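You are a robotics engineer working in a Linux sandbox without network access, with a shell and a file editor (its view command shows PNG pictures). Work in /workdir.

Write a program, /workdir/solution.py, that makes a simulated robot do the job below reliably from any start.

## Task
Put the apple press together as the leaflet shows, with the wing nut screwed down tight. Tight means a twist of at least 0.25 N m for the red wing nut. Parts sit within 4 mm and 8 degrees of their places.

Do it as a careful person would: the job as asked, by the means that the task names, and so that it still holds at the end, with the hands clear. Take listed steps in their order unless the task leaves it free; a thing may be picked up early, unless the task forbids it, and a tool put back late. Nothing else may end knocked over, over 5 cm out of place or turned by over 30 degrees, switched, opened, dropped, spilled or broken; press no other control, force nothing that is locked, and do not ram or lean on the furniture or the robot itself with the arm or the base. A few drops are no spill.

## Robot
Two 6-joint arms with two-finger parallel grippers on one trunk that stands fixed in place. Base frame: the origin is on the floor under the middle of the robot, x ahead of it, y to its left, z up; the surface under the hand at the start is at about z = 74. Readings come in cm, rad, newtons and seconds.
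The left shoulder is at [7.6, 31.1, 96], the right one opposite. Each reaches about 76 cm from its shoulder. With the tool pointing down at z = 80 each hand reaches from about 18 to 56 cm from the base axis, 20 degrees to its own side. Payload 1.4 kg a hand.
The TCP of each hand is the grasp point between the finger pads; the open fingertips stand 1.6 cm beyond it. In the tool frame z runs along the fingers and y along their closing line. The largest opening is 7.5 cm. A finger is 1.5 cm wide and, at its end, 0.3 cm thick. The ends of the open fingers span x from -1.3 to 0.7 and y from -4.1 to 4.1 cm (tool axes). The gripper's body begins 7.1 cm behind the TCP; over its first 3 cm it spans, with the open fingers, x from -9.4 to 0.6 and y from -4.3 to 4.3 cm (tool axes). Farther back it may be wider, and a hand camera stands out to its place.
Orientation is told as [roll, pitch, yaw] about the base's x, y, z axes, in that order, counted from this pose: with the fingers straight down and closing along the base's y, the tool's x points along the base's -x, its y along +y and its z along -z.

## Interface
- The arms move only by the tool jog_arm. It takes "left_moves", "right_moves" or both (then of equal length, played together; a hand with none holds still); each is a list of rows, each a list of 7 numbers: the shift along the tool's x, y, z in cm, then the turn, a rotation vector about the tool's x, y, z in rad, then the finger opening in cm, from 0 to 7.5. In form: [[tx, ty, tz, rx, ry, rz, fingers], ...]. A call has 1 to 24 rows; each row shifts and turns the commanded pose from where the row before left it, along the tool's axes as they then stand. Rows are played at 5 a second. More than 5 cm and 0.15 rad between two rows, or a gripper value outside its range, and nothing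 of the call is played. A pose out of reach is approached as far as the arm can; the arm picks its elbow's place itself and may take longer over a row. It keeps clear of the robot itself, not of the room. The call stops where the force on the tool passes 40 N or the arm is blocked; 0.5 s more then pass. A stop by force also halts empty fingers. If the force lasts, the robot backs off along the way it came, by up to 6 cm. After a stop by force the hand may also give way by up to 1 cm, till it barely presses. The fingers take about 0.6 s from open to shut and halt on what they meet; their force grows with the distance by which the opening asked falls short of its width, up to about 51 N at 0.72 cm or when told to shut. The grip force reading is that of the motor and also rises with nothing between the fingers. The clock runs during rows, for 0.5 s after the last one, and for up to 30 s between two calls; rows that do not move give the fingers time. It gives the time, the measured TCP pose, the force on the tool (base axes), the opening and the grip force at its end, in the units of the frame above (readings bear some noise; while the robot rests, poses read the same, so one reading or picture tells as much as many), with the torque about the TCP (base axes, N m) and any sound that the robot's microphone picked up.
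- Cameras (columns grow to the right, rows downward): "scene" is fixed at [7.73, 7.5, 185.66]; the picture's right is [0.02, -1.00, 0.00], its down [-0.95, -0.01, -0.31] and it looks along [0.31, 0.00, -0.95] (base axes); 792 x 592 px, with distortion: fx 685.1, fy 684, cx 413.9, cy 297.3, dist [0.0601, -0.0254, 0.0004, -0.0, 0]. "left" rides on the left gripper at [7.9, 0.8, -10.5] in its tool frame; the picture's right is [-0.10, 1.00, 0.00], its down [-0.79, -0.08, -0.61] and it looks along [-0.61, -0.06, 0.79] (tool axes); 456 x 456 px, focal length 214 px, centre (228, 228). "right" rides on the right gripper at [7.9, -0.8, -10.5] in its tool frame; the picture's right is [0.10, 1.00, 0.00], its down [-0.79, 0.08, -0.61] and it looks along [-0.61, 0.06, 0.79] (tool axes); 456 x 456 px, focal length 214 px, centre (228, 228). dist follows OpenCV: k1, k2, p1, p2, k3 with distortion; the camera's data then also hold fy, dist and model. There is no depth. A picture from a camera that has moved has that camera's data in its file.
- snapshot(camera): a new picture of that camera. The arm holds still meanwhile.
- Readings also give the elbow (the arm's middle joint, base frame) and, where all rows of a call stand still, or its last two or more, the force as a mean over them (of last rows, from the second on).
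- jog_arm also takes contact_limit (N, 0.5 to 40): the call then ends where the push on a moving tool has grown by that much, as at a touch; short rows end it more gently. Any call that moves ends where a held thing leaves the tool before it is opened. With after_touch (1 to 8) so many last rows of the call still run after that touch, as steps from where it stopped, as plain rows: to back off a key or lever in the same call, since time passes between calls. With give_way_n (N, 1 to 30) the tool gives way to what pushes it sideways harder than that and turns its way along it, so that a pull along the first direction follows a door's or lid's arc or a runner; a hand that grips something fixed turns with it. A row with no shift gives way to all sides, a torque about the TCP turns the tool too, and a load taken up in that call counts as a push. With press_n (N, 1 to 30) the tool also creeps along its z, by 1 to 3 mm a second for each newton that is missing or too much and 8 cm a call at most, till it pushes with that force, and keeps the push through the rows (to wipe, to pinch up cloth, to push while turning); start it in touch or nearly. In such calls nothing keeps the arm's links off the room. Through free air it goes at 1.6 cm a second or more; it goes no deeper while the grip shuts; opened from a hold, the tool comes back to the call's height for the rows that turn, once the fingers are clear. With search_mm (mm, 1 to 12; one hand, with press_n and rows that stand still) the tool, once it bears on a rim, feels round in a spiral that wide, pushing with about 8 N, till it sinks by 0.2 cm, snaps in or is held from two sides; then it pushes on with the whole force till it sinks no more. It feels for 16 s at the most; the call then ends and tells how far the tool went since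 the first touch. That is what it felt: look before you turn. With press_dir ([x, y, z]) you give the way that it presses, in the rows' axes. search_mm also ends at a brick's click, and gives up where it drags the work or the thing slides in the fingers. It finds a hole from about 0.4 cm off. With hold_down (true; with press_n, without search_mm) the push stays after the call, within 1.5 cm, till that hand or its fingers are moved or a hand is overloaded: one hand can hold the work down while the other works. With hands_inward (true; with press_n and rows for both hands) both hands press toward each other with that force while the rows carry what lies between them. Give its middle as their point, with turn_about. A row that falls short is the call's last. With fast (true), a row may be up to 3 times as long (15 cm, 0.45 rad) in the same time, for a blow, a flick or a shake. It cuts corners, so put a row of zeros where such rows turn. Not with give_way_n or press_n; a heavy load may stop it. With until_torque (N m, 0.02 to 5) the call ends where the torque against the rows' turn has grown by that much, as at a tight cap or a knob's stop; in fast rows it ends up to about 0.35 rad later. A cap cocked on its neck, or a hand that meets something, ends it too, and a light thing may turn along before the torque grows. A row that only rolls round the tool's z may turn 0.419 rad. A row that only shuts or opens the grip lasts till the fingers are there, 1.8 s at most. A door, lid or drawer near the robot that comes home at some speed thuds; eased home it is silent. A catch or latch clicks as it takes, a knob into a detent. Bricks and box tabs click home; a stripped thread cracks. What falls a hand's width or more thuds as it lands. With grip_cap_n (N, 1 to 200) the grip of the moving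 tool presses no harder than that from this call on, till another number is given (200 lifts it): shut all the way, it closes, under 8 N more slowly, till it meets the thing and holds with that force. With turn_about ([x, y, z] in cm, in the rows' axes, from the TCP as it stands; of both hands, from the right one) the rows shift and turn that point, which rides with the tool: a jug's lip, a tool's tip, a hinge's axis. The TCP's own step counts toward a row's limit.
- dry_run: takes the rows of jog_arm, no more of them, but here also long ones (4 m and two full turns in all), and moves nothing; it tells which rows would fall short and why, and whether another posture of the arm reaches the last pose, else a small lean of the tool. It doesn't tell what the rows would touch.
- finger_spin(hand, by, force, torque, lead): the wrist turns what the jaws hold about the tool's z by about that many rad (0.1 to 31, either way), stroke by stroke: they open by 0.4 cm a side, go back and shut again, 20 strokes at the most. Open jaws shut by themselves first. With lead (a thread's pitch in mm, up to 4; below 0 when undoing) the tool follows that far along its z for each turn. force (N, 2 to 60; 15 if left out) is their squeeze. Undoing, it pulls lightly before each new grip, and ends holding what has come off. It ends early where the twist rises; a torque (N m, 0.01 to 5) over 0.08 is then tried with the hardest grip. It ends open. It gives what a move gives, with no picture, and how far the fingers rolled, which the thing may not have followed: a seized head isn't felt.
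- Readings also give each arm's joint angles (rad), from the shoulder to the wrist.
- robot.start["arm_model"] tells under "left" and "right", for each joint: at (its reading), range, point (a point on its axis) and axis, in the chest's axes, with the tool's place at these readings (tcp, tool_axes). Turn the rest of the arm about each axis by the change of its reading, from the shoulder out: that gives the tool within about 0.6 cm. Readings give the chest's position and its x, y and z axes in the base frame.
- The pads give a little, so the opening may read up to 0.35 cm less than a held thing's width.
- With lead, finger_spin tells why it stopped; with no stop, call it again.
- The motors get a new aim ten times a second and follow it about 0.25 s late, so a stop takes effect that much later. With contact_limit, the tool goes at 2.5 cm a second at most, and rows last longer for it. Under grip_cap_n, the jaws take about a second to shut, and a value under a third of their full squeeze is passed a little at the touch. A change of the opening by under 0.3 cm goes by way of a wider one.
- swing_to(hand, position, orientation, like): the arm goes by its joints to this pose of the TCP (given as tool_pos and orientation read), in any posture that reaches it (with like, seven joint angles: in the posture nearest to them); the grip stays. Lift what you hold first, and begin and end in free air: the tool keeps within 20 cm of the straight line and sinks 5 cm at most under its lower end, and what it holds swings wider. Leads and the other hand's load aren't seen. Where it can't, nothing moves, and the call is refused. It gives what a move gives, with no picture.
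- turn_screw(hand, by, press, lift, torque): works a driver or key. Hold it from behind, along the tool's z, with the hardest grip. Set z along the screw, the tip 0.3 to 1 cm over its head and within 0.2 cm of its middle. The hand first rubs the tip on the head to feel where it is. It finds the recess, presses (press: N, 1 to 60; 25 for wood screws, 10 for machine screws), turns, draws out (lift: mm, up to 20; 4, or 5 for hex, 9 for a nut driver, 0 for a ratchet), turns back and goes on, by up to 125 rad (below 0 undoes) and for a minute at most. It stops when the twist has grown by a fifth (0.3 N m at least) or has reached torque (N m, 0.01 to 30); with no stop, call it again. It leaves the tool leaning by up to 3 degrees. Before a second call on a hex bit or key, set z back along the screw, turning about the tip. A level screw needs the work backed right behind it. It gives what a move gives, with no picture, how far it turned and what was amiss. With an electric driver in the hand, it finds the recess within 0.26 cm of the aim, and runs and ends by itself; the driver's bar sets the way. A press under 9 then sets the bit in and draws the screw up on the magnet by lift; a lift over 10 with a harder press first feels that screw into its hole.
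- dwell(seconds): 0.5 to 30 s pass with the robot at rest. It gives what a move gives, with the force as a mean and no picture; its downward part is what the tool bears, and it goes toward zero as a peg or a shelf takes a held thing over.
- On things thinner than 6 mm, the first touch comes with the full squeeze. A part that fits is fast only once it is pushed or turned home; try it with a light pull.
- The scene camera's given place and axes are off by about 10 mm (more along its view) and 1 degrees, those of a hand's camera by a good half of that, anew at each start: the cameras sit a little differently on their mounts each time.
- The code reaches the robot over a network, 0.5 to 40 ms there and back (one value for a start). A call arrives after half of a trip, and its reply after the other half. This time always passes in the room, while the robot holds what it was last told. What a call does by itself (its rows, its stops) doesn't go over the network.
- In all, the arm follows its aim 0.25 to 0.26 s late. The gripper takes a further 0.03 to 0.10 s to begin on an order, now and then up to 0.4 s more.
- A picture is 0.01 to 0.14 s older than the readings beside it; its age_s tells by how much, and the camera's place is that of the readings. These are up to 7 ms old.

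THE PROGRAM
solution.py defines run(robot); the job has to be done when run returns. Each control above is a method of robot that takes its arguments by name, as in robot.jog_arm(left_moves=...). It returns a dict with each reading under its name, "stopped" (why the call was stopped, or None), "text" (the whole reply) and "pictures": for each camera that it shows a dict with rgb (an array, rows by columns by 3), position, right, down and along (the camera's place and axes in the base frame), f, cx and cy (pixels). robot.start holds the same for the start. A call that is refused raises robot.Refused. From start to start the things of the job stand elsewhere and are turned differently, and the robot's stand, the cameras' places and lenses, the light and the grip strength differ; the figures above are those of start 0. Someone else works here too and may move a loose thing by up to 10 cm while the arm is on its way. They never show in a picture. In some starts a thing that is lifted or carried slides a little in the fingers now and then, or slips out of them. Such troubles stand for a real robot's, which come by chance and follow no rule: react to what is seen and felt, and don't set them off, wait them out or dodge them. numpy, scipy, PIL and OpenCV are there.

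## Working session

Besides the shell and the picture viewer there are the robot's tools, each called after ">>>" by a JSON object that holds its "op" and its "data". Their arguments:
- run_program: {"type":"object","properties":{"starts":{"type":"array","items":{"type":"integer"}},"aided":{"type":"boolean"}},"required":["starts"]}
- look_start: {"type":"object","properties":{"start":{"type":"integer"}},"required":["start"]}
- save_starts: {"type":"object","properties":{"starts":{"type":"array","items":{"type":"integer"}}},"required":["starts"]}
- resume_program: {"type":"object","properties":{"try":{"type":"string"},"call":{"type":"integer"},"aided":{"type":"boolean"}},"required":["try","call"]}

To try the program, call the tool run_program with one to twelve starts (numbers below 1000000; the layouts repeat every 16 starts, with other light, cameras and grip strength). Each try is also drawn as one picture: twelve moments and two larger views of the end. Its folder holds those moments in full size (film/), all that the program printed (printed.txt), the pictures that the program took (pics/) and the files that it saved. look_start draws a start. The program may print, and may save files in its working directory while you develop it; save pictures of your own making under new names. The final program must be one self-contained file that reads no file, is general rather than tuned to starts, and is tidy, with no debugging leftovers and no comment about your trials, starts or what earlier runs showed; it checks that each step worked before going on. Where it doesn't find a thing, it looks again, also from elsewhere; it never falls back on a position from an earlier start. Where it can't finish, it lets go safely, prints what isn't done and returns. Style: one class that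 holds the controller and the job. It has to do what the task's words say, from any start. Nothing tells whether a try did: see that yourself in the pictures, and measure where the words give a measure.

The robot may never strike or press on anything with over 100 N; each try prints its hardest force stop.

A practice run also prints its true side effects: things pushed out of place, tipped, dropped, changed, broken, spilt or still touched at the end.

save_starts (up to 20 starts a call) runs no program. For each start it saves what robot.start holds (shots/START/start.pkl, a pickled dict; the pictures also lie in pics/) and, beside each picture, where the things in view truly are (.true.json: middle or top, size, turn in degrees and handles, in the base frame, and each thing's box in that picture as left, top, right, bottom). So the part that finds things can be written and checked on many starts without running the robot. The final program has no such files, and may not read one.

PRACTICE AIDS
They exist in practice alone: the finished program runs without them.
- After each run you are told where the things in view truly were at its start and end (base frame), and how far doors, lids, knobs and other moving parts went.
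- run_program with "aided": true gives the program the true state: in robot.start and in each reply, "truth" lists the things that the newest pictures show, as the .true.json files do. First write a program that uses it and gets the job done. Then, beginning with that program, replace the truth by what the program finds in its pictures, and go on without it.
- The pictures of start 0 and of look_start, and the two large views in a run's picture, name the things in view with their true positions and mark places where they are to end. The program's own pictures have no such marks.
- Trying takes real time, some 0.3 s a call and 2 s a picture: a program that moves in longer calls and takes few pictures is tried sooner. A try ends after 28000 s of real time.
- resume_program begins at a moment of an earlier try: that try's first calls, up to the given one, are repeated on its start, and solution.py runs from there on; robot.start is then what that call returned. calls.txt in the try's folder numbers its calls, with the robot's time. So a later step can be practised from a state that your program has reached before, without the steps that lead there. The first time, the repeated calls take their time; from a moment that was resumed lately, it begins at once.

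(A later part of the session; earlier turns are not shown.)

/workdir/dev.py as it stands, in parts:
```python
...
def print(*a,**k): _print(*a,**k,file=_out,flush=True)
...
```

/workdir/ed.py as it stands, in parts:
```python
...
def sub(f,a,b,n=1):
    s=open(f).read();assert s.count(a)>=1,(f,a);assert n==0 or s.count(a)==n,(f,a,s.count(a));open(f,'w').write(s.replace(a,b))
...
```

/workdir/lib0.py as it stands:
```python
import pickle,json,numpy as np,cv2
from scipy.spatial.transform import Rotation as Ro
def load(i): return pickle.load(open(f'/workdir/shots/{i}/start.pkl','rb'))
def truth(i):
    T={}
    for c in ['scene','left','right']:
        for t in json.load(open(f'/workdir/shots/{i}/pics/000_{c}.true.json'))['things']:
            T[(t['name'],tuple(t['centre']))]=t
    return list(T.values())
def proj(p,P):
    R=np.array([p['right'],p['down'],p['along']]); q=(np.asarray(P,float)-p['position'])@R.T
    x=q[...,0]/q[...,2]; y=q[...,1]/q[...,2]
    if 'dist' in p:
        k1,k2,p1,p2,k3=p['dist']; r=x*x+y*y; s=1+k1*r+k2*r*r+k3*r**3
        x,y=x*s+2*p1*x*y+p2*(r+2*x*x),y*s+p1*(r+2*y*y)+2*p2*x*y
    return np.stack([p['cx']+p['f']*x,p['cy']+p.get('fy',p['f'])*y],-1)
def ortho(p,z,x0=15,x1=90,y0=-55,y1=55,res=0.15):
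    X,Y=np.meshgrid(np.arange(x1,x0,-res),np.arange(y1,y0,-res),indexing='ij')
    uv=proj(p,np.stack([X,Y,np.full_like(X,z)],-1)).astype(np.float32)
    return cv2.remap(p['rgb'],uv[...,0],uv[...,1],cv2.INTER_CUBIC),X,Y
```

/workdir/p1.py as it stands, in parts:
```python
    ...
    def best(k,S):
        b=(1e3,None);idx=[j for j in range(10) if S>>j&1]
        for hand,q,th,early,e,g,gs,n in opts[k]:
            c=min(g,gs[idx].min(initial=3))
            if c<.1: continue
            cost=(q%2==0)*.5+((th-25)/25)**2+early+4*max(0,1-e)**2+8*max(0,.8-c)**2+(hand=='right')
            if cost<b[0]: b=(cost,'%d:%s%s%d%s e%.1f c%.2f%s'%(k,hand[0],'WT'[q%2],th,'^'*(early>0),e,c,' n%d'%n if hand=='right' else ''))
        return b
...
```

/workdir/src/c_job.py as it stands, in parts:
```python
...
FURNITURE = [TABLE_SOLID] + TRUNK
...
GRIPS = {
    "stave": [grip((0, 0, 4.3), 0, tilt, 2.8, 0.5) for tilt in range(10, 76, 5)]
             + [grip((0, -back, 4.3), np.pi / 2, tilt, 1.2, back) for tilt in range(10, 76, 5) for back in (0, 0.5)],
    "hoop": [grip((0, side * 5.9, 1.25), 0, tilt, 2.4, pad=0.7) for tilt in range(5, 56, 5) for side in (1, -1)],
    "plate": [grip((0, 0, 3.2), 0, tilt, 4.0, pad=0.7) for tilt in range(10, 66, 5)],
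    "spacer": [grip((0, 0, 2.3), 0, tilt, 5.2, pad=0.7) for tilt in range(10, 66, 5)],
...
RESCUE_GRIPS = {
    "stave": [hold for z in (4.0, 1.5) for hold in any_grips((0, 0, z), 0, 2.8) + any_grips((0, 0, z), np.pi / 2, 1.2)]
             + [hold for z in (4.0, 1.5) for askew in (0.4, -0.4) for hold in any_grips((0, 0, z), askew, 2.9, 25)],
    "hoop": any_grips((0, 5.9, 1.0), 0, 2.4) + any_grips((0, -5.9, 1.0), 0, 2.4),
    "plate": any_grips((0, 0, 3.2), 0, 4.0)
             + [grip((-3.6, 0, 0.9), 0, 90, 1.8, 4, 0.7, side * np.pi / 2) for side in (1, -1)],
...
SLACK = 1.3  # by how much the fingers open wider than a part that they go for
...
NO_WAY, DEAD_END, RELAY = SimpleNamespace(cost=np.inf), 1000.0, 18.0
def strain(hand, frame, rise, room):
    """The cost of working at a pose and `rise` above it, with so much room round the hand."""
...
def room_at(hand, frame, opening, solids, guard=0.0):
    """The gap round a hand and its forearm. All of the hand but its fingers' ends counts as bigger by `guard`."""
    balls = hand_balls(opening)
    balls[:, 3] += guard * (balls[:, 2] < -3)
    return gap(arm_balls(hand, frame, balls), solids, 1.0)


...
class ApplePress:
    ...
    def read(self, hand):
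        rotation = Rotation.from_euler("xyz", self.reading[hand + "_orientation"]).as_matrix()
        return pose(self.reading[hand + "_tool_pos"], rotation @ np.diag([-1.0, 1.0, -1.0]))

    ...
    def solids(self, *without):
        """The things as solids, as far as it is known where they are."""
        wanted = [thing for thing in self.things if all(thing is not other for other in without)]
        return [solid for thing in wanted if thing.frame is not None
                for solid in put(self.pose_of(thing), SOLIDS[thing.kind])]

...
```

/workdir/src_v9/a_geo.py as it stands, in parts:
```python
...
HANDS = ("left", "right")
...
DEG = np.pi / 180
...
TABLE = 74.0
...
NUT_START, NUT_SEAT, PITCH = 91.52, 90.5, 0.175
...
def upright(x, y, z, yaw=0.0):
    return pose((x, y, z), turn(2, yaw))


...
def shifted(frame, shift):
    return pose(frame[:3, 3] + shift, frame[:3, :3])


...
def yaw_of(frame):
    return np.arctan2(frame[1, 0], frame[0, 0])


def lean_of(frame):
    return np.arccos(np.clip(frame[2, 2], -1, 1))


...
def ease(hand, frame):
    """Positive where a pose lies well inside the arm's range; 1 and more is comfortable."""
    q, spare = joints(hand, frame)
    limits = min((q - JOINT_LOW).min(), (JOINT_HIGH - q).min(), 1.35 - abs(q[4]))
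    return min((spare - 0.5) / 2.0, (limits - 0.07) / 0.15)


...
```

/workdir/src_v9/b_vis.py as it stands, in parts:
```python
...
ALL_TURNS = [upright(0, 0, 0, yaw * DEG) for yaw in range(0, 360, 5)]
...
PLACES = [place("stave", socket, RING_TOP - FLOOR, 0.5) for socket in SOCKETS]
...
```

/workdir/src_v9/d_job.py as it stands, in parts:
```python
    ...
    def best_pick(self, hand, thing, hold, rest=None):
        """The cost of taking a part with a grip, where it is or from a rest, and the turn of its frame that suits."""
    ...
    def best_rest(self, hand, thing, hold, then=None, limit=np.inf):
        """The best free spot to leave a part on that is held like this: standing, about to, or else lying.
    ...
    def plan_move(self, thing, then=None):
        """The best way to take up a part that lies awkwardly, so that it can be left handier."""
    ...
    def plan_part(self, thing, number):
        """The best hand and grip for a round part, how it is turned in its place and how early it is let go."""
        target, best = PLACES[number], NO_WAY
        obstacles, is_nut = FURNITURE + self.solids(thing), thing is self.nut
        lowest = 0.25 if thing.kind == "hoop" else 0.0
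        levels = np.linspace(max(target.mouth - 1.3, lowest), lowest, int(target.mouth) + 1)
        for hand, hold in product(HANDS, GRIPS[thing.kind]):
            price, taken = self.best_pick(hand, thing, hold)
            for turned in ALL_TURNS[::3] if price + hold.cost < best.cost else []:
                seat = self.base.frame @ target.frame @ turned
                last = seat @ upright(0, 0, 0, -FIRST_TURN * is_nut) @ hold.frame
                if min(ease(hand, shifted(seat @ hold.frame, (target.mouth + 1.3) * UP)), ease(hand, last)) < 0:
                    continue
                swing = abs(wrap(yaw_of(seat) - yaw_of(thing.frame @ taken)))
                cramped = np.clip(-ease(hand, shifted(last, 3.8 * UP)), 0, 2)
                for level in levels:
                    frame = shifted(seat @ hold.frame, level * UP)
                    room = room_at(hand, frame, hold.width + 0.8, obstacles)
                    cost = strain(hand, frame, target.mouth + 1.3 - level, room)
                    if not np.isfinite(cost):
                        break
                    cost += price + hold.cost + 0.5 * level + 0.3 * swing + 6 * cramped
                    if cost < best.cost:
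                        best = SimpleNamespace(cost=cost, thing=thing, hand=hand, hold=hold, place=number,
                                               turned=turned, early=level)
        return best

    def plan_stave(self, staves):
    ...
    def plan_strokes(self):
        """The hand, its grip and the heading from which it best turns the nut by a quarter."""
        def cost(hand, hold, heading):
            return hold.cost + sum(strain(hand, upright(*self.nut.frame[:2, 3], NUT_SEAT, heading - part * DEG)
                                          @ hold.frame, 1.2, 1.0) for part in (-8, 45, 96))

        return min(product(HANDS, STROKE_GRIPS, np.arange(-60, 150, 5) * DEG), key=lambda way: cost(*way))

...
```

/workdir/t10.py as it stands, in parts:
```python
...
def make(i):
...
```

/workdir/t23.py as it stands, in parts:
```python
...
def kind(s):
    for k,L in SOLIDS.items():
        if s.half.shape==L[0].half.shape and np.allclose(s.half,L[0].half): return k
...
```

```bash
cd /workdir; cat src/a_geo.py
```

```text
"""Builds the apple press: ten staves, hoop, plate, two spacers, collar and wing nut.

Lengths are in cm and angles in rad, in the robot's base frame. Poses are 4 x 4 matrices.
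"""
from collections import Counter
from itertools import product
from types import SimpleNamespace

import cv2
import numpy as np
from scipy.linalg import block_diag
from scipy.ndimage import uniform_filter
from scipy.sparse.csgraph import dijkstra
from scipy.spatial.transform import Rotation

HANDS = ("left", "right")
SIDE = {"left": 1.0, "right": -1.0}
OTHER = {"left": "right", "right": "left"}
UP = np.array([0.0, 0.0, 1.0])
DEG = np.pi / 180

# The press. Heights hold for a table top at TABLE.
TABLE = 74.0
FLOOR, RING_TOP, RIM_TOP, SPINDLE_TOP = 78.0, 79.6, 79.4, 91.75
SOCKET_RADIUS, TRAY_RADIUS, SPINDLE_RADIUS = 5.8, 9.9, 0.6
STAVE = np.array([0.6, 1.4, 5.0])
RACK, RACK_FLOOR, RACK_STEP = np.array([10.5, 5.6, 1.4]), 75.0, np.array([4.2, 6.0, 0.0])
NUT_START, NUT_SEAT, PITCH = 91.52, 90.5, 0.175

# The arm.
UPPER, FORE, FORE_BEND = 26.4, np.hypot(24.5, 6.0), np.arctan2(6.0, 24.5)
JOINT_LOW = np.array([-2.5, -1.536, 0.24, -1.536, -1.536, -2.059])
JOINT_HIGH = np.array([2.5, 2.059, 3.054, 1.536, 1.536, 2.059])
OPEN = 7.5


# ---------------------------------------------------------------- poses and kinematics

def turn(axis, angle):
    """Rotation matrix about one coordinate axis."""
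    c, s = np.cos(angle), np.sin(angle)
    i, j = (axis + 1) % 3, (axis + 2) % 3
    matrix = np.eye(3)
    matrix[i, i], matrix[i, j], matrix[j, i], matrix[j, j] = c, -s, s, c
    return matrix


def pose(position=(0, 0, 0), rotation=None):
    matrix = np.eye(4)
    matrix[:3, 3] = position
    if rotation is not None:
        matrix[:3, :3] = rotation
    return matrix


def upright(x, y, z, yaw=0.0):
    return pose((x, y, z), turn(2, yaw))


def inverse(frame):
    return pose(-frame[:3, :3].T @ frame[:3, 3], frame[:3, :3].T)


def carry(frame, points):
    return np.asarray(points, float) @ frame[:3, :3].T + frame[:3, 3]


def shifted(frame, shift):
    return pose(frame[:3, 3] + shift, frame[:3, :3])


def small(step):
    """Pose made of a shift and a rotation vector."""
    return pose(step[:3], cv2.Rodrigues(np.array(step[3:6], float))[0])


def steps(frame):
    """The shift and the rotation vector of a pose."""
    return np.r_[frame[:3, 3], Rotation.from_matrix(frame[:3, :3]).as_rotvec()]


def nudged(frame, step):
    """The frame shifted, and turned about its own origin, in the base's axes."""
    return pose(frame[:3, 3] + step[:3], small(step)[:3, :3] @ frame[:3, :3])


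def nudge_between(frame, other):
    return steps(pose(other[:3, 3] - frame[:3, 3], other[:3, :3] @ frame[:3, :3].T))


def unit(vectors):
    return vectors / (np.linalg.norm(vectors, axis=-1, keepdims=True) + 1e-9)


def yaw_of(frame):
    return np.arctan2(frame[1, 0], frame[0, 0])


def lean_of(frame):
    return np.arccos(np.clip(frame[2, 2], -1, 1))


def wrap(angle, period=2 * np.pi):
    return (angle + period / 2) % period - period / 2


def bearing(hand, point):
    """The direction of a point from the arm's shoulder."""
    return np.arctan2(point[1] - 30.0 * SIDE[hand], point[0] - 6.0)


def tool(position, heading, tilt):
    """Tool pose with a level closing line; the fingers tilt from straight down toward the heading."""
    return pose(position, turn(2, heading) @ turn(1, np.pi - tilt))


def chain(hand, q):
    """The tool's pose, and points along the arm, at joint angles q."""
    rotation = turn(2, q[0])
    shoulder = np.array([6.0, 30.0 * SIDE[hand], 96.0]) + 2.0 * rotation[:, 0]
    rotation = rotation @ turn(1, q[1])
    elbow = shoulder + UPPER * rotation[:, 2]
    rotation = rotation @ turn(1, q[2] - np.pi / 2)
    wrist = elbow + rotation @ [24.5, 0, 6.0]
    rotation = rotation @ turn(1, q[3])
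    cross = wrist + 7.4 * rotation[:, 0]
    motor = cross + 6.0 * rotation[:, 2]
    rotation = rotation @ turn(2, q[4]) @ turn(0, q[5])
    frame = pose(cross + rotation @ [16.63, 0, -4.4], rotation @ turn(1, np.pi / 2))
    return frame, np.array([shoulder, elbow, wrist, motor])


def forward(hand, q):
    return chain(hand, q)[0]


def joints(hand, frame):
    """Joint angles for a tool pose, and how many cm of reach are left."""
    x, y, z = frame[:3, :3].T
    cross = frame[:3, 3] - 16.63 * z - 4.4 * x - [6.0, 30.0 * SIDE[hand], 96.0]
    swing = np.arctan2(cross[1], cross[0])
    out = np.array([np.cos(swing), np.sin(swing), 0.0])
    yaw = np.arcsin(np.clip(out[0] * z[1] - out[1] * z[0], -1, 1))
    pitch = np.arctan2(-z[2], z @ out)
    axis = np.sin(pitch) * out + np.cos(pitch) * UP
    far, high = cross @ out - 2.0 - 7.4 * np.cos(pitch), cross[2] + 7.4 * np.sin(pitch)
    spare = UPPER + FORE - np.hypot(far, high)
    span = np.clip(np.hypot(far, high), 2.0, UPPER + FORE - 1e-6)
    lift = np.pi / 2 - np.arctan2(high, far) - np.arccos((UPPER**2 + span**2 - FORE**2) / (2 * UPPER * span))
    elbow = np.pi + FORE_BEND - np.arccos((UPPER**2 + FORE**2 - span**2) / (2 * UPPER * FORE))
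    q = np.array([swing, lift, elbow, wrap(pitch - lift - elbow + np.pi / 2), yaw, np.arctan2(y @ axis, -x @ axis)])
    return q, spare


def ease(hand, frame):
    """Positive where a pose lies well inside the arm's range; 1 and more is comfortable."""
    q, spare = joints(hand, frame)
    limits = min((q - JOINT_LOW).min(), (JOINT_HIGH - q).min(), 1.35 - abs(q[4]))
    return min((spare - 0.5) / 2.0, (limits - 0.07) / 0.15)


# ---------------------------------------------------------------- solids and clearance

def box(frame, half, tint=(0, 0, 0)):
    """A box. Its tint is a mix of red, green and blue that is higher on it than around it."""
    return SimpleNamespace(frame=frame, half=np.asarray(half, float), bore=None, tint=tint)


def prism(frame, profile, half_thickness, tint=(0, 0, 0)):
    """A convex profile in the frame's x and z, drawn out along y. For clearances it counts as its box."""
    profile = np.insert(np.array(profile, float), 1, 0, axis=1)
    middle = (profile.max(0) + profile.min(0)) / 2
    solid = box(frame @ pose(middle), profile.max(0) - middle + [0, half_thickness, 0], tint)
    solid.profile = profile - middle
    return solid


def faces(solid):
    """The corners of a box's or prism's profile and its planes: one from each corner on, and the two ends."""
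    corners = getattr(solid, "profile", solid.half * [(1, 0, 1), (1, 0, -1), (-1, 0, -1), (-1, 0, 1)])
    normals = (np.roll(corners, -1, 0) - corners)[:, ::-1] * [-1, 0, 1]
    normals = normals / np.linalg.norm(normals, axis=1, keepdims=True)
    ends = [(0, side, 0, -solid.half[1]) for side in (1, -1)]
    return corners, np.vstack([np.c_[normals, -(normals * corners).sum(1)], ends])


def tube(frame, radius, low, high, bore=0.0, tint=(0, 0, 0)):
    """A cylinder along the frame's z, with a bore."""
    return SimpleNamespace(frame=frame @ pose((0, 0, (low + high) / 2)),
                           half=np.array([radius, radius, (high - low) / 2]), bore=bore, tint=tint)


def rod(start, end, radius):
    along = (end - start) / np.linalg.norm(end - start)
    rotation = turn(2, np.arctan2(along[1], along[0])) @ turn(1, np.arccos(along[2]))
    return tube(pose(start, rotation), radius, -0.6 * radius, np.linalg.norm(end - start) + 0.6 * radius)


def put(frame, solids):
    return [SimpleNamespace(**{**vars(solid), "frame": frame @ solid.frame}) for solid in solids]


def distance(solid, points):
    """Signed distance of points from a solid."""
    local = (points - solid.frame[:3, 3]) @ solid.frame[:3, :3]
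    if solid.bore is None:
        over = np.abs(local) - solid.half
    else:
        radius = np.hypot(local[:, 0], local[:, 1])
        side = np.maximum(radius - solid.half[0], solid.bore - radius if solid.bore else -np.inf)
        over = np.stack([side, np.abs(local[:, 2]) - solid.half[2]], 1)
    return np.sqrt((np.maximum(over, 0) ** 2).sum(1)) + np.minimum(over.max(1), 0)


def skin(solid, spacing=0.9):
    """Balls (x, y, z, radius) on the surface of a solid."""
    ticks = [np.linspace(-h, h, int(np.ceil(2 * h / spacing)) + 1) for h in solid.half]
    if solid.bore is None:
        points = np.array(list(product(*ticks)))
        points = points[(np.abs(points) > solid.half - 1e-6).any(1)]
    else:
        points = np.array([(r * np.cos(a), r * np.sin(a), z) for r in {solid.half[0], solid.bore} - {0}
                           for a in np.linspace(0, 2 * np.pi, int(2 * np.pi * r / spacing) + 4) for z in ticks[2]])
    return np.c_[carry(solid.frame, points), np.zeros(len(points))]


def finger_section(z):
    """The back edge and the thickness of a finger at height z of the tool."""
    back = np.interp(z, [-6.3, -5.7, -5.0, -4.0, -2.2, 0.0, 1.6], [-9.5, -9.5, -7.0, -5.0, -3.2, -1.55, -0.45])
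    return back, np.interp(z, [-5.0, -3.0, -1.2, 0.0, 1.6], [2.45, 1.6, 0.8, 0.6, 0.3])


def gripper_balls():
    """Balls on one shut finger and on the rest of the hand, in the tool frame."""
    finger = []
    for z in np.linspace(1.6, -6.3, 13):
        back, thick = finger_section(z)
        finger += [(x, y, z, 0.0) for x in np.linspace(back, 0.7, int((0.7 - back) / 0.9) + 2) for y in (0, thick)]
    body = skin(box(pose((-4.4, 0, -7.8)), (5.05, 4.3, 1.5)), 1.1)
    rest = [(-4.3, 0, z, 3.1) for z in (-11, -13.5, -16, -18.5)] + [(x, 0, -12.5, 0.9) for x in range(-1, 8)]
    return np.array(finger), np.vstack([body, rest, [(8.7, 0, -12.2, 2.3), (7.9, 0, -10.8, 1.3)]])


FINGER_BALLS, BODY_BALLS = gripper_balls()
FINGERS = box(pose((-1.5, 0, -2.3)), (2.5, 4.6, 4))


def hand_balls(opening):
    finger = FINGER_BALLS + [0, opening / 2, 0, 0]
    return np.vstack([finger, finger * [1, -1, 1, 1], BODY_BALLS])


def placed(frame, balls):
    return np.c_[carry(frame, balls[:, :3]), balls[:, 3]]


def gaps(balls, solids, enough=3.0):
    """The gap between the balls and each solid, told up to `enough`."""
    points, result = balls[:, :3], np.full(len(solids), float(enough))
    low, high = (points - balls[:, 3:]).min(0), (points + balls[:, 3:]).max(0)
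    for k, solid in enumerate(solids):
        middle, extent = solid.frame[:3, 3], np.abs(solid.frame[:3, :3]) @ solid.half + enough
        if (middle - extent < high).all() and (middle + extent > low).all():
            result[k] = min(enough, (distance(solid, points) - balls[:, 3]).min())
    return result


def gap(balls, solids, enough=3.0):
    return gaps(balls, solids, enough).min(initial=enough)


def arm_balls(hand, frame, balls):
    """Balls on the forearm and the wrist, and the given ones on the tool, for a pose of the tool."""
    _, elbow, wrist, motor = chain(hand, joints(hand, frame)[0])[1]
    links = np.vstack([np.linspace(elbow, wrist, 6), np.linspace(wrist, motor, 3)])
    return np.vstack([placed(frame, balls), np.c_[links, np.full(len(links), 4.0)]])


def arm_solids(hand, frame):
    """An arm without its fingers."""
    points = chain(hand, joints(hand, frame)[0])[1]
    links = [rod(start, end, 4.5) for start, end in zip(points, points[1:])]
    return links + put(frame, [box(pose((-4.4, 0, -7.8)), (5.2, 5.5, 1.8)), tube(pose((-4.3, 0, 0)), 3.3, -21, -8),
                               box(pose((4.5, 0, -12.2)), (6, 1.9, 1.9))])


def route(hand, start, goal, balls, solids, lowly, random):
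    """The corners of a way of the tool that keeps clear of the solids, or None. `lowly` is the cost of going high."""
    def room(frame):
        return gap(arm_balls(hand, frame, balls), solids, 5.0)

    def spare(frame):
        if ease(hand, frame) < least:
            return -1.0
        needed = [own + 0.25 * max(0, np.linalg.norm(frame[:3, 3] - end) - 1) for end, own in ends]
        return room(frame) - min(2.5, *needed)

    def clear(first, second):
        change = nudge_between(first, second)
        length, part = np.linalg.norm(change[:3]) + 20 * np.linalg.norm(change[3:]) + 1e-6, 0.0
        while part < 1:
            left = spare(nudged(first, part * change))
            if left < 0:
                return False
            part += max(left, 0.7) / length
        return True

    ends = [(frame[:3, 3], room(frame) - 0.15) for frame in (start, goal)]
    least = min(0, ease(hand, start), ease(hand, goal)) - 0.1
    low, postures = min(start[2, 3], goal[2, 3]), [joints(hand, frame)[0] for frame in (start, goal)]
    line = [nudged(start, part * nudge_between(start, goal)) for part in np.linspace(0, 1, 6)]
    fresh = [shifted(frame, (low + height - frame[2, 3]) * UP) for frame in line for height in (2.5, 6, 10, 14, 18, 23)]
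    fresh += [shifted(frame, height * UP) for frame in (start, goal) for height in (1.5, 4)]
    fresh += [forward(hand, q) for q in np.linspace(*postures, 5)[1:-1]]
    corners, verdicts = [start, goal], {}
    for width in (0.2, 0.4, 0.7, 1.0):
        corners += [frame for frame in fresh if spare(frame) > 0]
        points = np.array(corners)[:, :3, 3]
        turns = Rotation.from_matrix(np.array(corners)[:, :3, :3]).as_quat()
        angles = 2 * np.arccos(np.minimum(np.abs(turns @ turns.T), 1))
        lengths = np.linalg.norm(points[:, None] - points, axis=2) + 15 * angles
        lengths = 1 + lengths * (1 + lowly * np.maximum((points[:, 2:] + points[:, 2]) / 2 - low, 0))
        for _ in range(200):
            for (a, b), verdict in verdicts.items():
                lengths[a, b] = lengths[b, a] = lengths[a, b] if verdict else np.inf
            before, way = dijkstra(lengths, indices=1, return_predecessors=True)[1], [0]
            if before[0] < 0:
                break
            while way[-1] != 1:
                way.append(before[way[-1]])
            for leg in zip(way, way[1:]):
                if leg not in verdicts:
                    verdicts[leg] = clear(*(corners[k] for k in leg))
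                if not verdicts[leg]:
                    break
            else:
                return [corners[k] for k in way]
        drawn = postures[0] + random.uniform(-0.1, 1.1, (50, 1)) * (postures[1] - postures[0])
        fresh = [forward(hand, q) for q in drawn + width * random.standard_normal((50, 6))]
    return None


def paced(corners):
    """Poses along a way, one to a row, closer together near its ends."""
    legs = [nudge_between(first, second) for first, second in zip(corners, corners[1:])]
    marks = np.cumsum([0] + [max(np.linalg.norm(leg[:3]) / 2.6, np.linalg.norm(leg[3:]) / 0.085, 1e-3) for leg in legs])
    rows = np.arange(1, int(marks[-1]) + 6)
    strides = np.minimum(np.minimum(rows, rows[::-1]), 4)
    parts = np.interp(marks[-1] * strides.cumsum() / strides.sum(), marks, np.arange(len(marks))) * (1 - 1e-9)
    return [nudged(corners[int(part)], part % 1 * legs[int(part)]) for part in parts]
```

```bash
cd /workdir; ls runs | tail -8; d=$(ls -d runs/*037*209* 2>/dev/null | head -1); echo $d; ls $d | head; sed -n '615,690p' $d/calls.txt | cut -c1-170; cat bases.json
```

```text
035_start93
036_start92
037_start200
037_start204
037_start205
037_start208
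037_start209
037_start212
runs/037_start209
calls.txt
film
film.png
pics
printed.txt
solution.py
615 966.8 s jog_arm
616 966.8 s snapshot
617 968.1 s jog_arm
618 969.3 s jog_arm
619 970.4 s jog_arm
620 971.4 s jog_arm
621 972.3 s jog_arm
622 973.4 s jog_arm
623 974.6 s jog_arm
624 975.7 s jog_arm
625 976.9 s jog_arm
626 977.8 s jog_arm
627 978.9 s jog_arm
628 980.1 s jog_arm
629 981.2 s jog_arm
630 981.2 s snapshot
631 982.5 s jog_arm
632 983.9 s jog_arm
633 985.8 s jog_arm
634 985.8 s snapshot
635 992.1 s jog_arm
636 993.0 s jog_arm
637 994.4 s jog_arm
638 999.9 s jog_arm
639 1000.8 s jog_arm
640 1000.8 s snapshot
641 1002.1 s jog_arm
642 1004.0 s jog_arm
643 1004.9 s jog_arm
644 1006.3 s jog_arm
645 1008.4 s jog_arm
646 1012.3 s jog_arm
647 1012.3 s snapshot
648 1013.8 s jog_arm
649 1015.2 s jog_arm
650 1016.3 s jog_arm
651 1017.2 s jog_arm
652 1018.2 s jog_arm
653 1019.1 s jog_arm
654 1020.3 s jog_arm
655 1021.4 s jog_arm
656 1022.4 s jog_arm
657 1024.5 s jog_arm
658 1026.5 s jog_arm
659 1028.2 s jog_arm
660 1030.6 s jog_arm
661 1030.6 s snapshot
662 1031.7 s jog_arm
663 1033.6 s jog_arm
664 1034.5 s jog_arm
665 1035.9 s jog_arm
666 1038.0 s jog_arm
667 1039.9 s jog_arm
668 1039.9 s snapshot
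669 1041.4 s jog_arm
670 1042.8 s jog_arm
671 1043.9 s jog_arm
672 1044.8 s jog_arm
673 1045.8 s jog_arm
674 1046.7 s jog_arm
675 1047.9 s jog_arm
676 1049.0 s jog_arm
677 1050.0 s jog_arm
678 1052.5 s jog_arm
679 1054.5 s jog_arm
680 1056.2 s jog_arm
681 1058.0 s jog_arm
682 1058.0 s snapshot
683 1059.1 s jog_arm
684 1061.1 s jog_arm
685 1062.0 s jog_arm
686 1063.4 s jog_arm
687 1065.5 s jog_arm
688 1067.4 s jog_arm
689 1067.4 s snapshot
690 1068.9 s jog_arm
{"0": [49.4, -3.5, 0.0], "1": [59.3, 6.1, 0.0], "2": [54.5, -8.6, 0.0], "3": [49.4, -3.4, 0.0], "4": [59.6, -3.5, 0.0], "5": [54.5, -3.4, 0.0], "6": [54.4, 11.4, 0.0], "7": [49.5, -3.5, 0.0], "8": [59.6, 1.5, 0.0], "9": [49.4, 1.5, 0.0], "10": [44.5, -3.4, 0.0], "11": [54.4, 11.6, 0.0], "12": [44.5, -3.2, 0.0], "13": [44.5, -3.4, 0.0], "14": [49.5, -3.8, -2.0], "15": [49.5, -3.5, 0.0]}
```

```bash
cd /workdir; cat > t50.py <<'EOF'
# margins of the round parts' plans when the base is shifted
import sys;A=sys.argv[1:];sys.argv=sys.argv[:1];__name__='x'
exec(open('t10.py').read())
d=lambda w:'NO' if w is NO_WAY else '%s%d:%.0f'%(w.hand[0],round(np.arccos(-w.hold.frame[2,2])/DEG),w.cost)
for i in map(int,A):
    j=make(i);b0=j.base.frame.copy()
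    for dx,dy in((0,0),(.5,.5),(1,1),(1,-1),(2,0)):
        j.base.frame=shifted(b0,np.array([dx,dy,0.]));o=[];keep=[(t.slot,t.frame,t.place) for t in j.parts]
        for k,t in enumerate(j.parts):
            if k>9:o.append(t.kind[:3]+' '+d(j.plan_part(t,k)))
            t.slot=None;t.frame=j.base.frame@PLACES[k].frame;t.place=k
        h,hold,first=j.plan_strokes()
        sc=sum(strain(h, upright(*j.nut.frame[:2, 3], NUT_SEAT, first - part * DEG)@ hold.frame, 1.2, 1.0) for part in (-8, 45, 96))
        print(i,dx,dy,' | '.join(o),'| strokes',h[0],round(np.arccos(-hold.frame[2,2])/DEG),round(first/DEG),'%.1f'%sc,flush=True)
        for t,(s,f,p) in zip(j.parts,keep):t.slot,t.frame,t.place=s,f,p
EOF
time python3 t50.py 1
```

```text
1 0 0 hoo l35:4 | pla r55:5 | spa r50:4 | spa r50:2 | col l45:5 | nut r50:9 | strokes l 55 20 0.2
1 0.5 0.5 hoo l35:4 | pla r55:5 | spa r50:5 | spa r50:3 | col l45:5 | nut NO | strokes l 55 20 0.3
1 1 1 hoo l35:4 | pla r55:5 | spa r55:28 | spa r55:26 | col l45:5 | nut NO | strokes l 55 20 0.6
1 1 -1 hoo l35:4 | pla r55:5 | spa r50:4 | spa r50:2 | col l45:5 | nut NO | strokes l 60 20 0.2
1 2 0 hoo l35:4 | pla r55:5 | spa r55:28 | spa r55:26 | col l45:5 | nut NO | strokes l 60 20 0.3
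real	0m17.409s
user	0m21.036s
sys	0m0.220s
```

```bash
cd /workdir; sed -n 245,266p src/d_job.py; cat ed.py; cat build.sh
```

```text
        seated = [box(self.base.frame @ SOCKETS[number], STAVE) for number in free]
        filled = (np.arange(1 << len(free))[:, None] >> np.arange(len(free))) & 1
        lasting, costs, ways = FURNITURE + self.solids(*loose), np.full(filled.shape, DEAD_END), []
        for hand, hold in product(HANDS, GRIPS["stave"]):
            picks = {id(stave): self.best_pick(hand, stave, hold)[0] for stave in loose}
            stave = min(staves, key=lambda stave: picks[id(stave)] - 0.2 * SIDE[hand] * stave.frame[1, 3])
            relayed = stave.slot is not None and picks[id(stave)] > RELAY
            waiting = [box(other.frame, STAVE) for other in loose if other is not stave]
            usual = np.minimum(sorted(picks[id(other)] for other in self.racked() or loose)[:3], RELAY).mean()
            for k, turned, early in product(range(len(free)), HALF_TURNS, (0.0, 0.6)):
                frame = shifted(seated[k].frame @ turned @ hold.frame, early * UP)
                if ease(hand, frame) < 0:
                    continue
                balls, others = placed(frame, hand_balls(hold.width + 0.8)), filled & (np.arange(len(free)) != k)
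                eye, foot = self.eye(hand, frame) + 2.5 * UP, carry(seated[k].frame, [(0, 0, -2), UP])
                blind = others @ [hides(other, eye, foot).any() for other in seated] + hidden(lasting, eye, foot).any()
                price = hold.cost + (hand == "right") + 1.5 * early + 5 * (blind > 0)
                rooms = np.minimum(np.where(others, gaps(balls, seated, 1.0), 1.0).min(1), gap(balls, lasting, 1.0))
                costs[:, k] = np.minimum(costs[:, k], price + usual + strain(hand, frame, 2.8 - early, rooms))
                room = min(rooms[0], gap(np.vstack([balls, placed(seated[k].frame, SKINS["stave"])]), waiting, 1.0))
                cost = price[0] + (RELAY if relayed else picks[id(stave)]) + strain(hand, frame, 2.8 - early, room)
                ways.append(SimpleNamespace(cost=cost, thing=stave, hand=hand, hold=hold, place=free[k], turned=turned,
B,C,D,A='src/b_vis.py','src/c_job.py','src/d_job.py','src/a_geo.py'
def sub(f,a,b,n=1):
    s=open(f).read();assert s.count(a)>=1,(f,a);assert n==0 or s.count(a)==n,(f,a,s.count(a));open(f,'w').write(s.replace(a,b))
def swap(f,start,end,new):
    s=open(f).read();a=s.index(start);b=s.index(end,a+1) if end else len(s);open(f,'w').write(s[:a]+new+s[b:])
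#!/bin/bash
# build.sh [experiment]  -> solution.py
cd /workdir
if [ -z "$1" ]; then cat src/a_geo.py src/b_vis.py src/c_job.py src/d_job.py src/z_run.py > solution.py
else cat src/a_geo.py src/b_vis.py src/c_job.py src/d_job.py dev.py $1 > solution.py; fi
python3 -m py_compile solution.py
```

```bash
cd /workdir; sed -i 's/for dx,dy in((0,0),(.5,.5),(1,1),(1,-1),(2,0)):/for dx,dy in((0,0),(.6,.6),(.6,-.6)):/' t50.py; (python3 t50.py 0 1 2 3 4 5 6 7 > /tmp/a.txt & python3 t50.py 8 9 10 11 12 13 14 15 > /tmp/b.txt; wait); cat /tmp/a.txt /tmp/b.txt | sed 's/ | /|/g'
```

```text
0 0 0 hoo l25:4|pla r25:3|spa r25:2|spa r25:0|col r25:3|nut r25:4|strokes r 30 75 0.2
0 0.6 0.6 hoo l25:4|pla r30:3|spa r30:2|spa r30:0|col r25:3|nut r25:4|strokes r 35 75 0.2
0 0.6 -0.6 hoo l25:4|pla r25:3|spa r25:2|spa r25:0|col r25:3|nut r25:4|strokes r 30 75 0.2
1 0 0 hoo l35:4|pla r55:5|spa r50:4|spa r50:2|col l45:5|nut r50:9|strokes l 55 20 0.2
1 0.6 0.6 hoo l35:4|pla r55:5|spa r50:5|spa r50:4|col l45:5|nut NO|strokes l 55 20 0.3
1 0.6 -0.6 hoo l35:4|pla r55:5|spa r50:4|spa r50:2|col l45:5|nut r50:9|strokes l 60 20 0.2
2 0 0 hoo l40:4|pla r30:3|spa r30:1|spa r30:0|col r30:4|nut r40:4|strokes r 40 70 0.2
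2 0.6 0.6 hoo l40:4|pla r35:3|spa r30:1|spa r30:0|col r30:4|nut r40:4|strokes r 40 70 0.2
2 0.6 -0.6 hoo l45:5|pla r30:3|spa r30:1|spa r30:0|col r30:4|nut r40:4|strokes r 40 65 0.2
3 0 0 hoo l20:4|pla r25:3|spa r25:1|spa r25:0|col r25:3|nut r25:4|strokes r 30 75 0.2
3 0.6 0.6 hoo l20:4|pla r30:3|spa r25:1|spa r30:0|col r25:3|nut r25:4|strokes r 35 75 0.2
3 0.6 -0.6 hoo l25:4|pla r25:3|spa r25:1|spa r25:0|col r25:3|nut r25:4|strokes r 30 75 0.2
4 0 0 hoo l45:5|pla r45:4|spa r45:3|spa r45:1|col r40:5|nut r45:4|strokes r 60 70 0.2
4 0.6 0.6 hoo l45:5|pla r45:4|spa r45:3|spa r45:1|col r45:5|nut r45:4|strokes r 60 70 0.7
4 0.6 -0.6 hoo l45:5|pla r45:4|spa r45:3|spa r45:1|col r40:5|nut r45:4|strokes r 60 70 0.2
5 0 0 hoo l35:4|pla r35:3|spa r35:2|spa r35:0|col r30:4|nut r35:4|strokes r 45 75 0.3
5 0.6 0.6 hoo l35:4|pla r35:3|spa r35:2|spa r35:0|col r35:4|nut r35:4|strokes r 50 75 0.2
5 0.6 -0.6 hoo l35:4|pla r35:3|spa r35:2|spa r35:0|col r35:4|nut r35:4|strokes r 45 70 0.4
6 0 0 hoo l25:4|pla l50:4|spa l30:1|spa r50:1|col l45:5|nut l40:4|strokes l 35 25 0.2
6 0.6 0.6 hoo l25:4|pla l50:4|spa l30:1|spa r50:2|col l50:8|nut l40:4|strokes l 35 25 0.2
6 0.6 -0.6 hoo l25:4|pla l50:4|spa l30:1|spa r50:1|col l45:5|nut l40:4|strokes l 35 25 0.3
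7 0 0 hoo l25:4|pla r25:3|spa r25:1|spa r25:0|col r25:3|nut r30:6|strokes r 30 75 0.2
7 0.6 0.6 hoo l25:4|pla r30:3|spa r30:2|spa r30:0|col r25:3|nut r30:6|strokes r 35 75 0.2
7 0.6 -0.6 hoo l25:4|pla r25:3|spa r25:1|spa r25:0|col r25:3|nut r30:6|strokes r 30 75 0.2
8 0 0 hoo l40:4|pla r50:4|spa r50:3|spa r50:1|col r45:5|nut r50:4|strokes l 65 15 0.2
8 0.6 0.6 hoo l40:4|pla r50:4|spa r50:3|spa r50:1|col r45:6|nut r50:4|strokes l 65 15 0.2
8 0.6 -0.6 hoo l40:4|pla r50:4|spa r50:3|spa r50:1|col r45:5|nut r50:4|strokes l 65 15 0.3
9 0 0 hoo l15:3|pla l30:3|spa r30:1|spa r30:0|col r30:4|nut r30:3|strokes l 35 10 0.2
9 0.6 0.6 hoo l10:3|pla l30:3|spa l30:1|spa r35:0|col r30:4|nut r35:4|strokes l 35 10 0.2
9 0.6 -0.6 hoo l15:3|pla l30:3|spa r30:1|spa r30:0|col r30:4|nut r30:3|strokes l 35 10 0.2
10 0 0 hoo l10:3|pla r20:3|spa r25:1|spa r30:0|col l25:3|nut r15:3|strokes r 25 80 0.2
10 0.6 0.6 hoo l10:3|pla r20:3|spa r25:1|spa r30:0|col l25:3|nut r15:3|strokes r 25 80 0.2
10 0.6 -0.6 hoo l10:3|pla r20:3|spa r25:1|spa r30:0|col l25:3|nut r15:3|strokes r 25 80 0.2
11 0 0 hoo l10:3|pla l30:3|spa r50:3|spa l40:0|col l40:5|nut r50:5|strokes l 35 25 0.2
11 0.6 0.6 hoo l10:3|pla l30:3|spa r50:4|spa l40:0|col l40:5|nut r50:10|strokes l 35 25 0.2
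11 0.6 -0.6 hoo l15:3|pla l30:3|spa r50:3|spa l40:0|col l40:5|nut r50:5|strokes l 35 25 0.3
12 0 0 hoo l10:3|pla r20:2|spa r25:2|spa r25:0|col r15:3|nut l35:4|strokes r 25 80 0.2
12 0.6 0.6 hoo l10:3|pla r20:2|spa r25:2|spa r25:0|col r15:3|nut l35:4|strokes r 25 80 0.2
12 0.6 -0.6 hoo l10:3|pla r20:2|spa r25:2|spa r25:0|col r15:3|nut l35:4|strokes r 25 80 0.2
13 0 0 hoo l10:3|pla r20:2|spa r25:1|spa r25:0|col r15:3|nut r15:6|strokes r 25 80 0.2
13 0.6 0.6 hoo l10:3|pla r20:2|spa r25:1|spa r25:0|col r15:3|nut r15:6|strokes r 25 80 0.2
13 0.6 -0.6 hoo l10:3|pla r20:2|spa r25:1|spa r25:0|col r15:3|nut r15:6|strokes r 25 80 0.2
14 0 0 hoo l25:4|pla r25:3|spa r50:7|spa r30:0|col r25:3|nut r25:4|strokes r 30 75 0.2
14 0.6 0.6 hoo l25:4|pla r30:3|spa r50:7|spa r30:0|col r25:3|nut r25:4|strokes r 35 75 0.2
14 0.6 -0.6 hoo l25:4|pla r25:3|spa r50:7|spa r30:0|col r25:3|nut r25:4|strokes r 30 75 0.2
15 0 0 hoo l25:4|pla r25:3|spa r25:2|spa r30:0|col l50:27|nut r25:3|strokes r 30 75 0.2
15 0.6 0.6 hoo l25:4|pla r30:3|spa r30:2|spa r30:0|col NO|nut r25:3|strokes r 35 75 0.2
15 0.6 -0.6 hoo l25:4|pla r25:3|spa r25:2|spa r30:0|col l50:1047|nut r25:3|strokes r 30 75 0.2
```

```bash
cd /workdir; python3 - <<'EOF'
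from ed import *
sub(D,'''        """The best hand and grip for a round part, how it is turned in its place and how early it is let go."""
''','''        """The best hand and grip for a round part, how it is turned in its place and how early it is let go.

        A part that this hand can't get where it stands is first to be brought within its reach.
        """
''')
sub(D,'''            price, taken = self.best_pick(hand, thing, hold)
            for turned in ALL_TURNS''','''            price, taken = self.best_pick(hand, thing, hold)
            relayed = price >= DEAD_END and lean_of(thing.frame) < 0.1
            price = RELAY if relayed else price
            for turned in ALL_TURNS''')
sub(D,'''                                               turned=turned, early=level)
        return best
''','''                                               turned=turned, early=level, relayed=relayed)
        return self.plan_move(thing, best) if best is not NO_WAY and best.relayed else best
''')
EOF
./build.sh; cat > t51.py <<'EOF'
import sys;A=sys.argv[1:];sys.argv=sys.argv[:1];__name__='x'
exec(open('t10.py').read())
d=lambda w:'NO' if w is NO_WAY else '%s%d:%.0f'%(w.hand[0],round(np.arccos(-w.hold.frame[2,2])/DEG),w.cost)
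for i in map(int,A):
    j=make(i);b0=j.base.frame.copy()
    for dx,dy in((0,0),(.6,.6),(.6,-.6),(1.5,1.5)):
        j.base.frame=shifted(b0,np.array([dx,dy,0.]));o=[];keep=[(t.slot,t.frame,t.place) for t in j.parts]
        for k,t in enumerate(j.parts):
            if k>9:
                t0=time.time();w=j.plan_part(t,k);s=t.kind[:3]+' '+d(w)
                if w is not NO_WAY and not hasattr(w,'place'):
                    r=j.best_rest(w.hand,t,w.hold,w.then);s+=' RELAY %s->%s lean %.0f then %s'%(t.frame[:2,3].round(),r.frame[:2,3],lean_of(r.frame)/DEG,d(w.then));t.frame=upright(*r.frame[:2,3],TABLE,yaw_of(r.frame));s+=' => '+d(j.plan_part(t,k))+' %.0fs'%(time.time()-t0)
                if 'RELAY' in s or 'NO' in s or w.cost>9:o.append(s)
            t.slot=None;t.frame=j.base.frame@PLACES[k].frame;t.place=k
        if o:print(i,dx,dy,' | '.join(o),flush=True)
        for t,(s,f,p) in zip(j.parts,keep):t.slot,t.frame,t.place=s,f,p
EOF
(python3 t51.py 0 1 2 3 4 5 6 7 > /tmp/a.txt & python3 t51.py 8 9 10 11 12 13 14 15 > /tmp/b.txt; wait); cat /tmp/a.txt /tmp/b.txt
```

```text
1 0.6 0.6 nut r35:7 RELAY [ 64. -25.]->[45. -0.] lean 15 then l45:19 => l45:4 2s
1 0.6 -0.6 nut r50:9
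1 1.5 1.5 spa r25:0 RELAY [ 45. -33.]->[45. -0.] lean 0 then l40:21 => l40:2 4s | spa r25:0 RELAY [ 55. -24.]->[45. -0.] lean 0 then l40:19 => l40:1 3s | nut r35:7 RELAY [ 64. -25.]->[45. -0.] lean 15 then l45:19 => l45:4 2s
6 1.5 1.5 spa r35:0 RELAY [ 66. -21.]->[39. -0.] lean 0 then l30:18 => l30:0 2s | col NO
11 0.6 0.6 nut r50:10
11 1.5 1.5 spa r25:0 RELAY [ 46. -26.]->[42. -0.] lean 0 then l30:20 => l30:1 4s | nut r20:5 RELAY [ 53. -27.]->[42. -0.] lean 15 then l30:18 => l30:4 2s
15 0 0 col l50:30 RELAY [63.  1.]->[33.  3.] lean 20 then r25:19 => r25:3 4s
15 0.6 0.6 col NO
15 0.6 -0.6 col l50:1050 RELAY [63.  1.]->[33. -0.] lean 20 then r25:19 => r25:3 3s
15 1.5 1.5 col NO
```

```bash
cd /workdir; ls -d runs/*_start{15,31,47,63,79,95,6,22,38,54,70,86} 2>/dev/null | tr '\n' ' '; cat > t52.py <<'EOF'
import sys;A=sys.argv[1:];sys.argv=sys.argv[:1];__name__='x'
exec(open('t10.py').read())
for i in (15,6):
  j=make(i);b0=j.base.frame.copy();t=j.parts[14];print(i,t.kind,t.frame[:3,3],b0[:2,3])
  for built in (0,1):
    if built:
        for k,p in enumerate(j.parts[:14]): p.slot=None;p.frame=j.base.frame@PLACES[k].frame;p.place=k
    f0=t.frame.copy()
    for dx,dy in((0,0),(-.5,-.5),(.5,-.5),(.5,.5)):
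        t.frame=shifted(f0,np.array([dx,dy,0.]));res=[]
        for hand,hold in product(HANDS,GRIPS['collar']+RESCUE_GRIPS['collar']):
            c,tu=j.best_pick(hand,t,hold)
            if np.isfinite(c):
                fr=t.frame@tu@hold.frame;res.append((c,hand[0],round(np.arccos(-hold.frame[2,2])/DEG),round(yaw_of(fr)/DEG),round(ease(hand,fr),2),round(room_at(hand,fr,hold.width+SLACK-.1,FURNITURE+j.solids(t),.3),2)))
        print(built,dx,dy,[(round(r[0]),)+r[1:] for r in sorted(res)[:3]])
    t.frame=f0
EOF
python3 t52.py | sed 's/np.float64//g'
```

```text
runs/018_start6 runs/021_start15 runs/022_start15 runs/022_start6 runs/025_start6 runs/026_start6 runs/027_start6 runs/028_start6 runs/030_start63 runs/033_start86 runs/034_start86 runs/034_start95 15 collar [63.  1. 74.] [49.5 -3.5]
0 0 0 [(1055, 'l', 50, 110, (0.51), (-0.21))]
0 -0.5 -0.5 []
0 0.5 -0.5 [(19, 'l', 50, 110, (0.2), (0.03)), (1064, 'l', 45, 115, (0.11), (-0.24))]
0 0.5 0.5 [(6, 'l', 45, 115, (0.27), (0.21)), (7, 'l', 45, 115, (0.15), (0.1)), (24, 'l', 45, 115, (0.2), (-0.01))]
1 0 0 [(25, 'l', 50, 110, (0.51), (-0.03))]
1 -0.5 -0.5 []
1 0.5 -0.5 [(19, 'l', 50, 110, (0.2), (0.03)), (1064, 'l', 45, 115, (0.11), (-0.24))]
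1 0.5 0.5 [(5, 'l', 50, 115, (0.84), (0.09)), (6, 'l', 45, 115, (0.27), (0.21)), (7, 'l', 45, 115, (0.15), (0.1))]
6 collar [68.6 19.3 74. ] [54.4 11.4]
0 0 0 [(3, 'l', 45, 136, (0.96), (0.21)), (4, 'l', 45, 136, (0.83), (0.1)), (5, 'l', 50, 136, (1.56), (0.09))]
0 -0.5 -0.5 [(3, 'l', 45, 131, (0.79), (0.21)), (5, 'l', 45, 131, (0.67), (0.1)), (5, 'l', 50, 131, (1.36), (0.09))]
0 0.5 -0.5 [(3, 'l', 45, 136, (0.7), (0.21)), (5, 'l', 45, 136, (0.57), (0.1)), (5, 'l', 50, 136, (1.31), (0.09))]
0 0.5 0.5 [(3, 'l', 45, 146, (1.4), (0.21)), (4, 'l', 45, 146, (1.25), (0.1)), (5, 'l', 40, 156, (0.77), (0.1))]
1 0 0 [(3, 'l', 45, 136, (0.96), (0.21)), (4, 'l', 45, 136, (0.83), (0.1)), (5, 'l', 50, 136, (1.56), (0.09))]
1 -0.5 -0.5 [(3, 'l', 45, 131, (0.79), (0.21)), (5, 'l', 45, 131, (0.67), (0.1)), (5, 'l', 50, 131, (1.36), (0.09))]
1 0.5 -0.5 [(3, 'l', 45, 136, (0.7), (0.21)), (5, 'l', 45, 136, (0.57), (0.1)), (5, 'l', 50, 136, (1.31), (0.09))]
1 0.5 0.5 [(3, 'l', 45, 146, (1.4), (0.21)), (4, 'l', 45, 146, (1.25), (0.1)), (5, 'l', 40, 156, (0.77), (0.1))]
```

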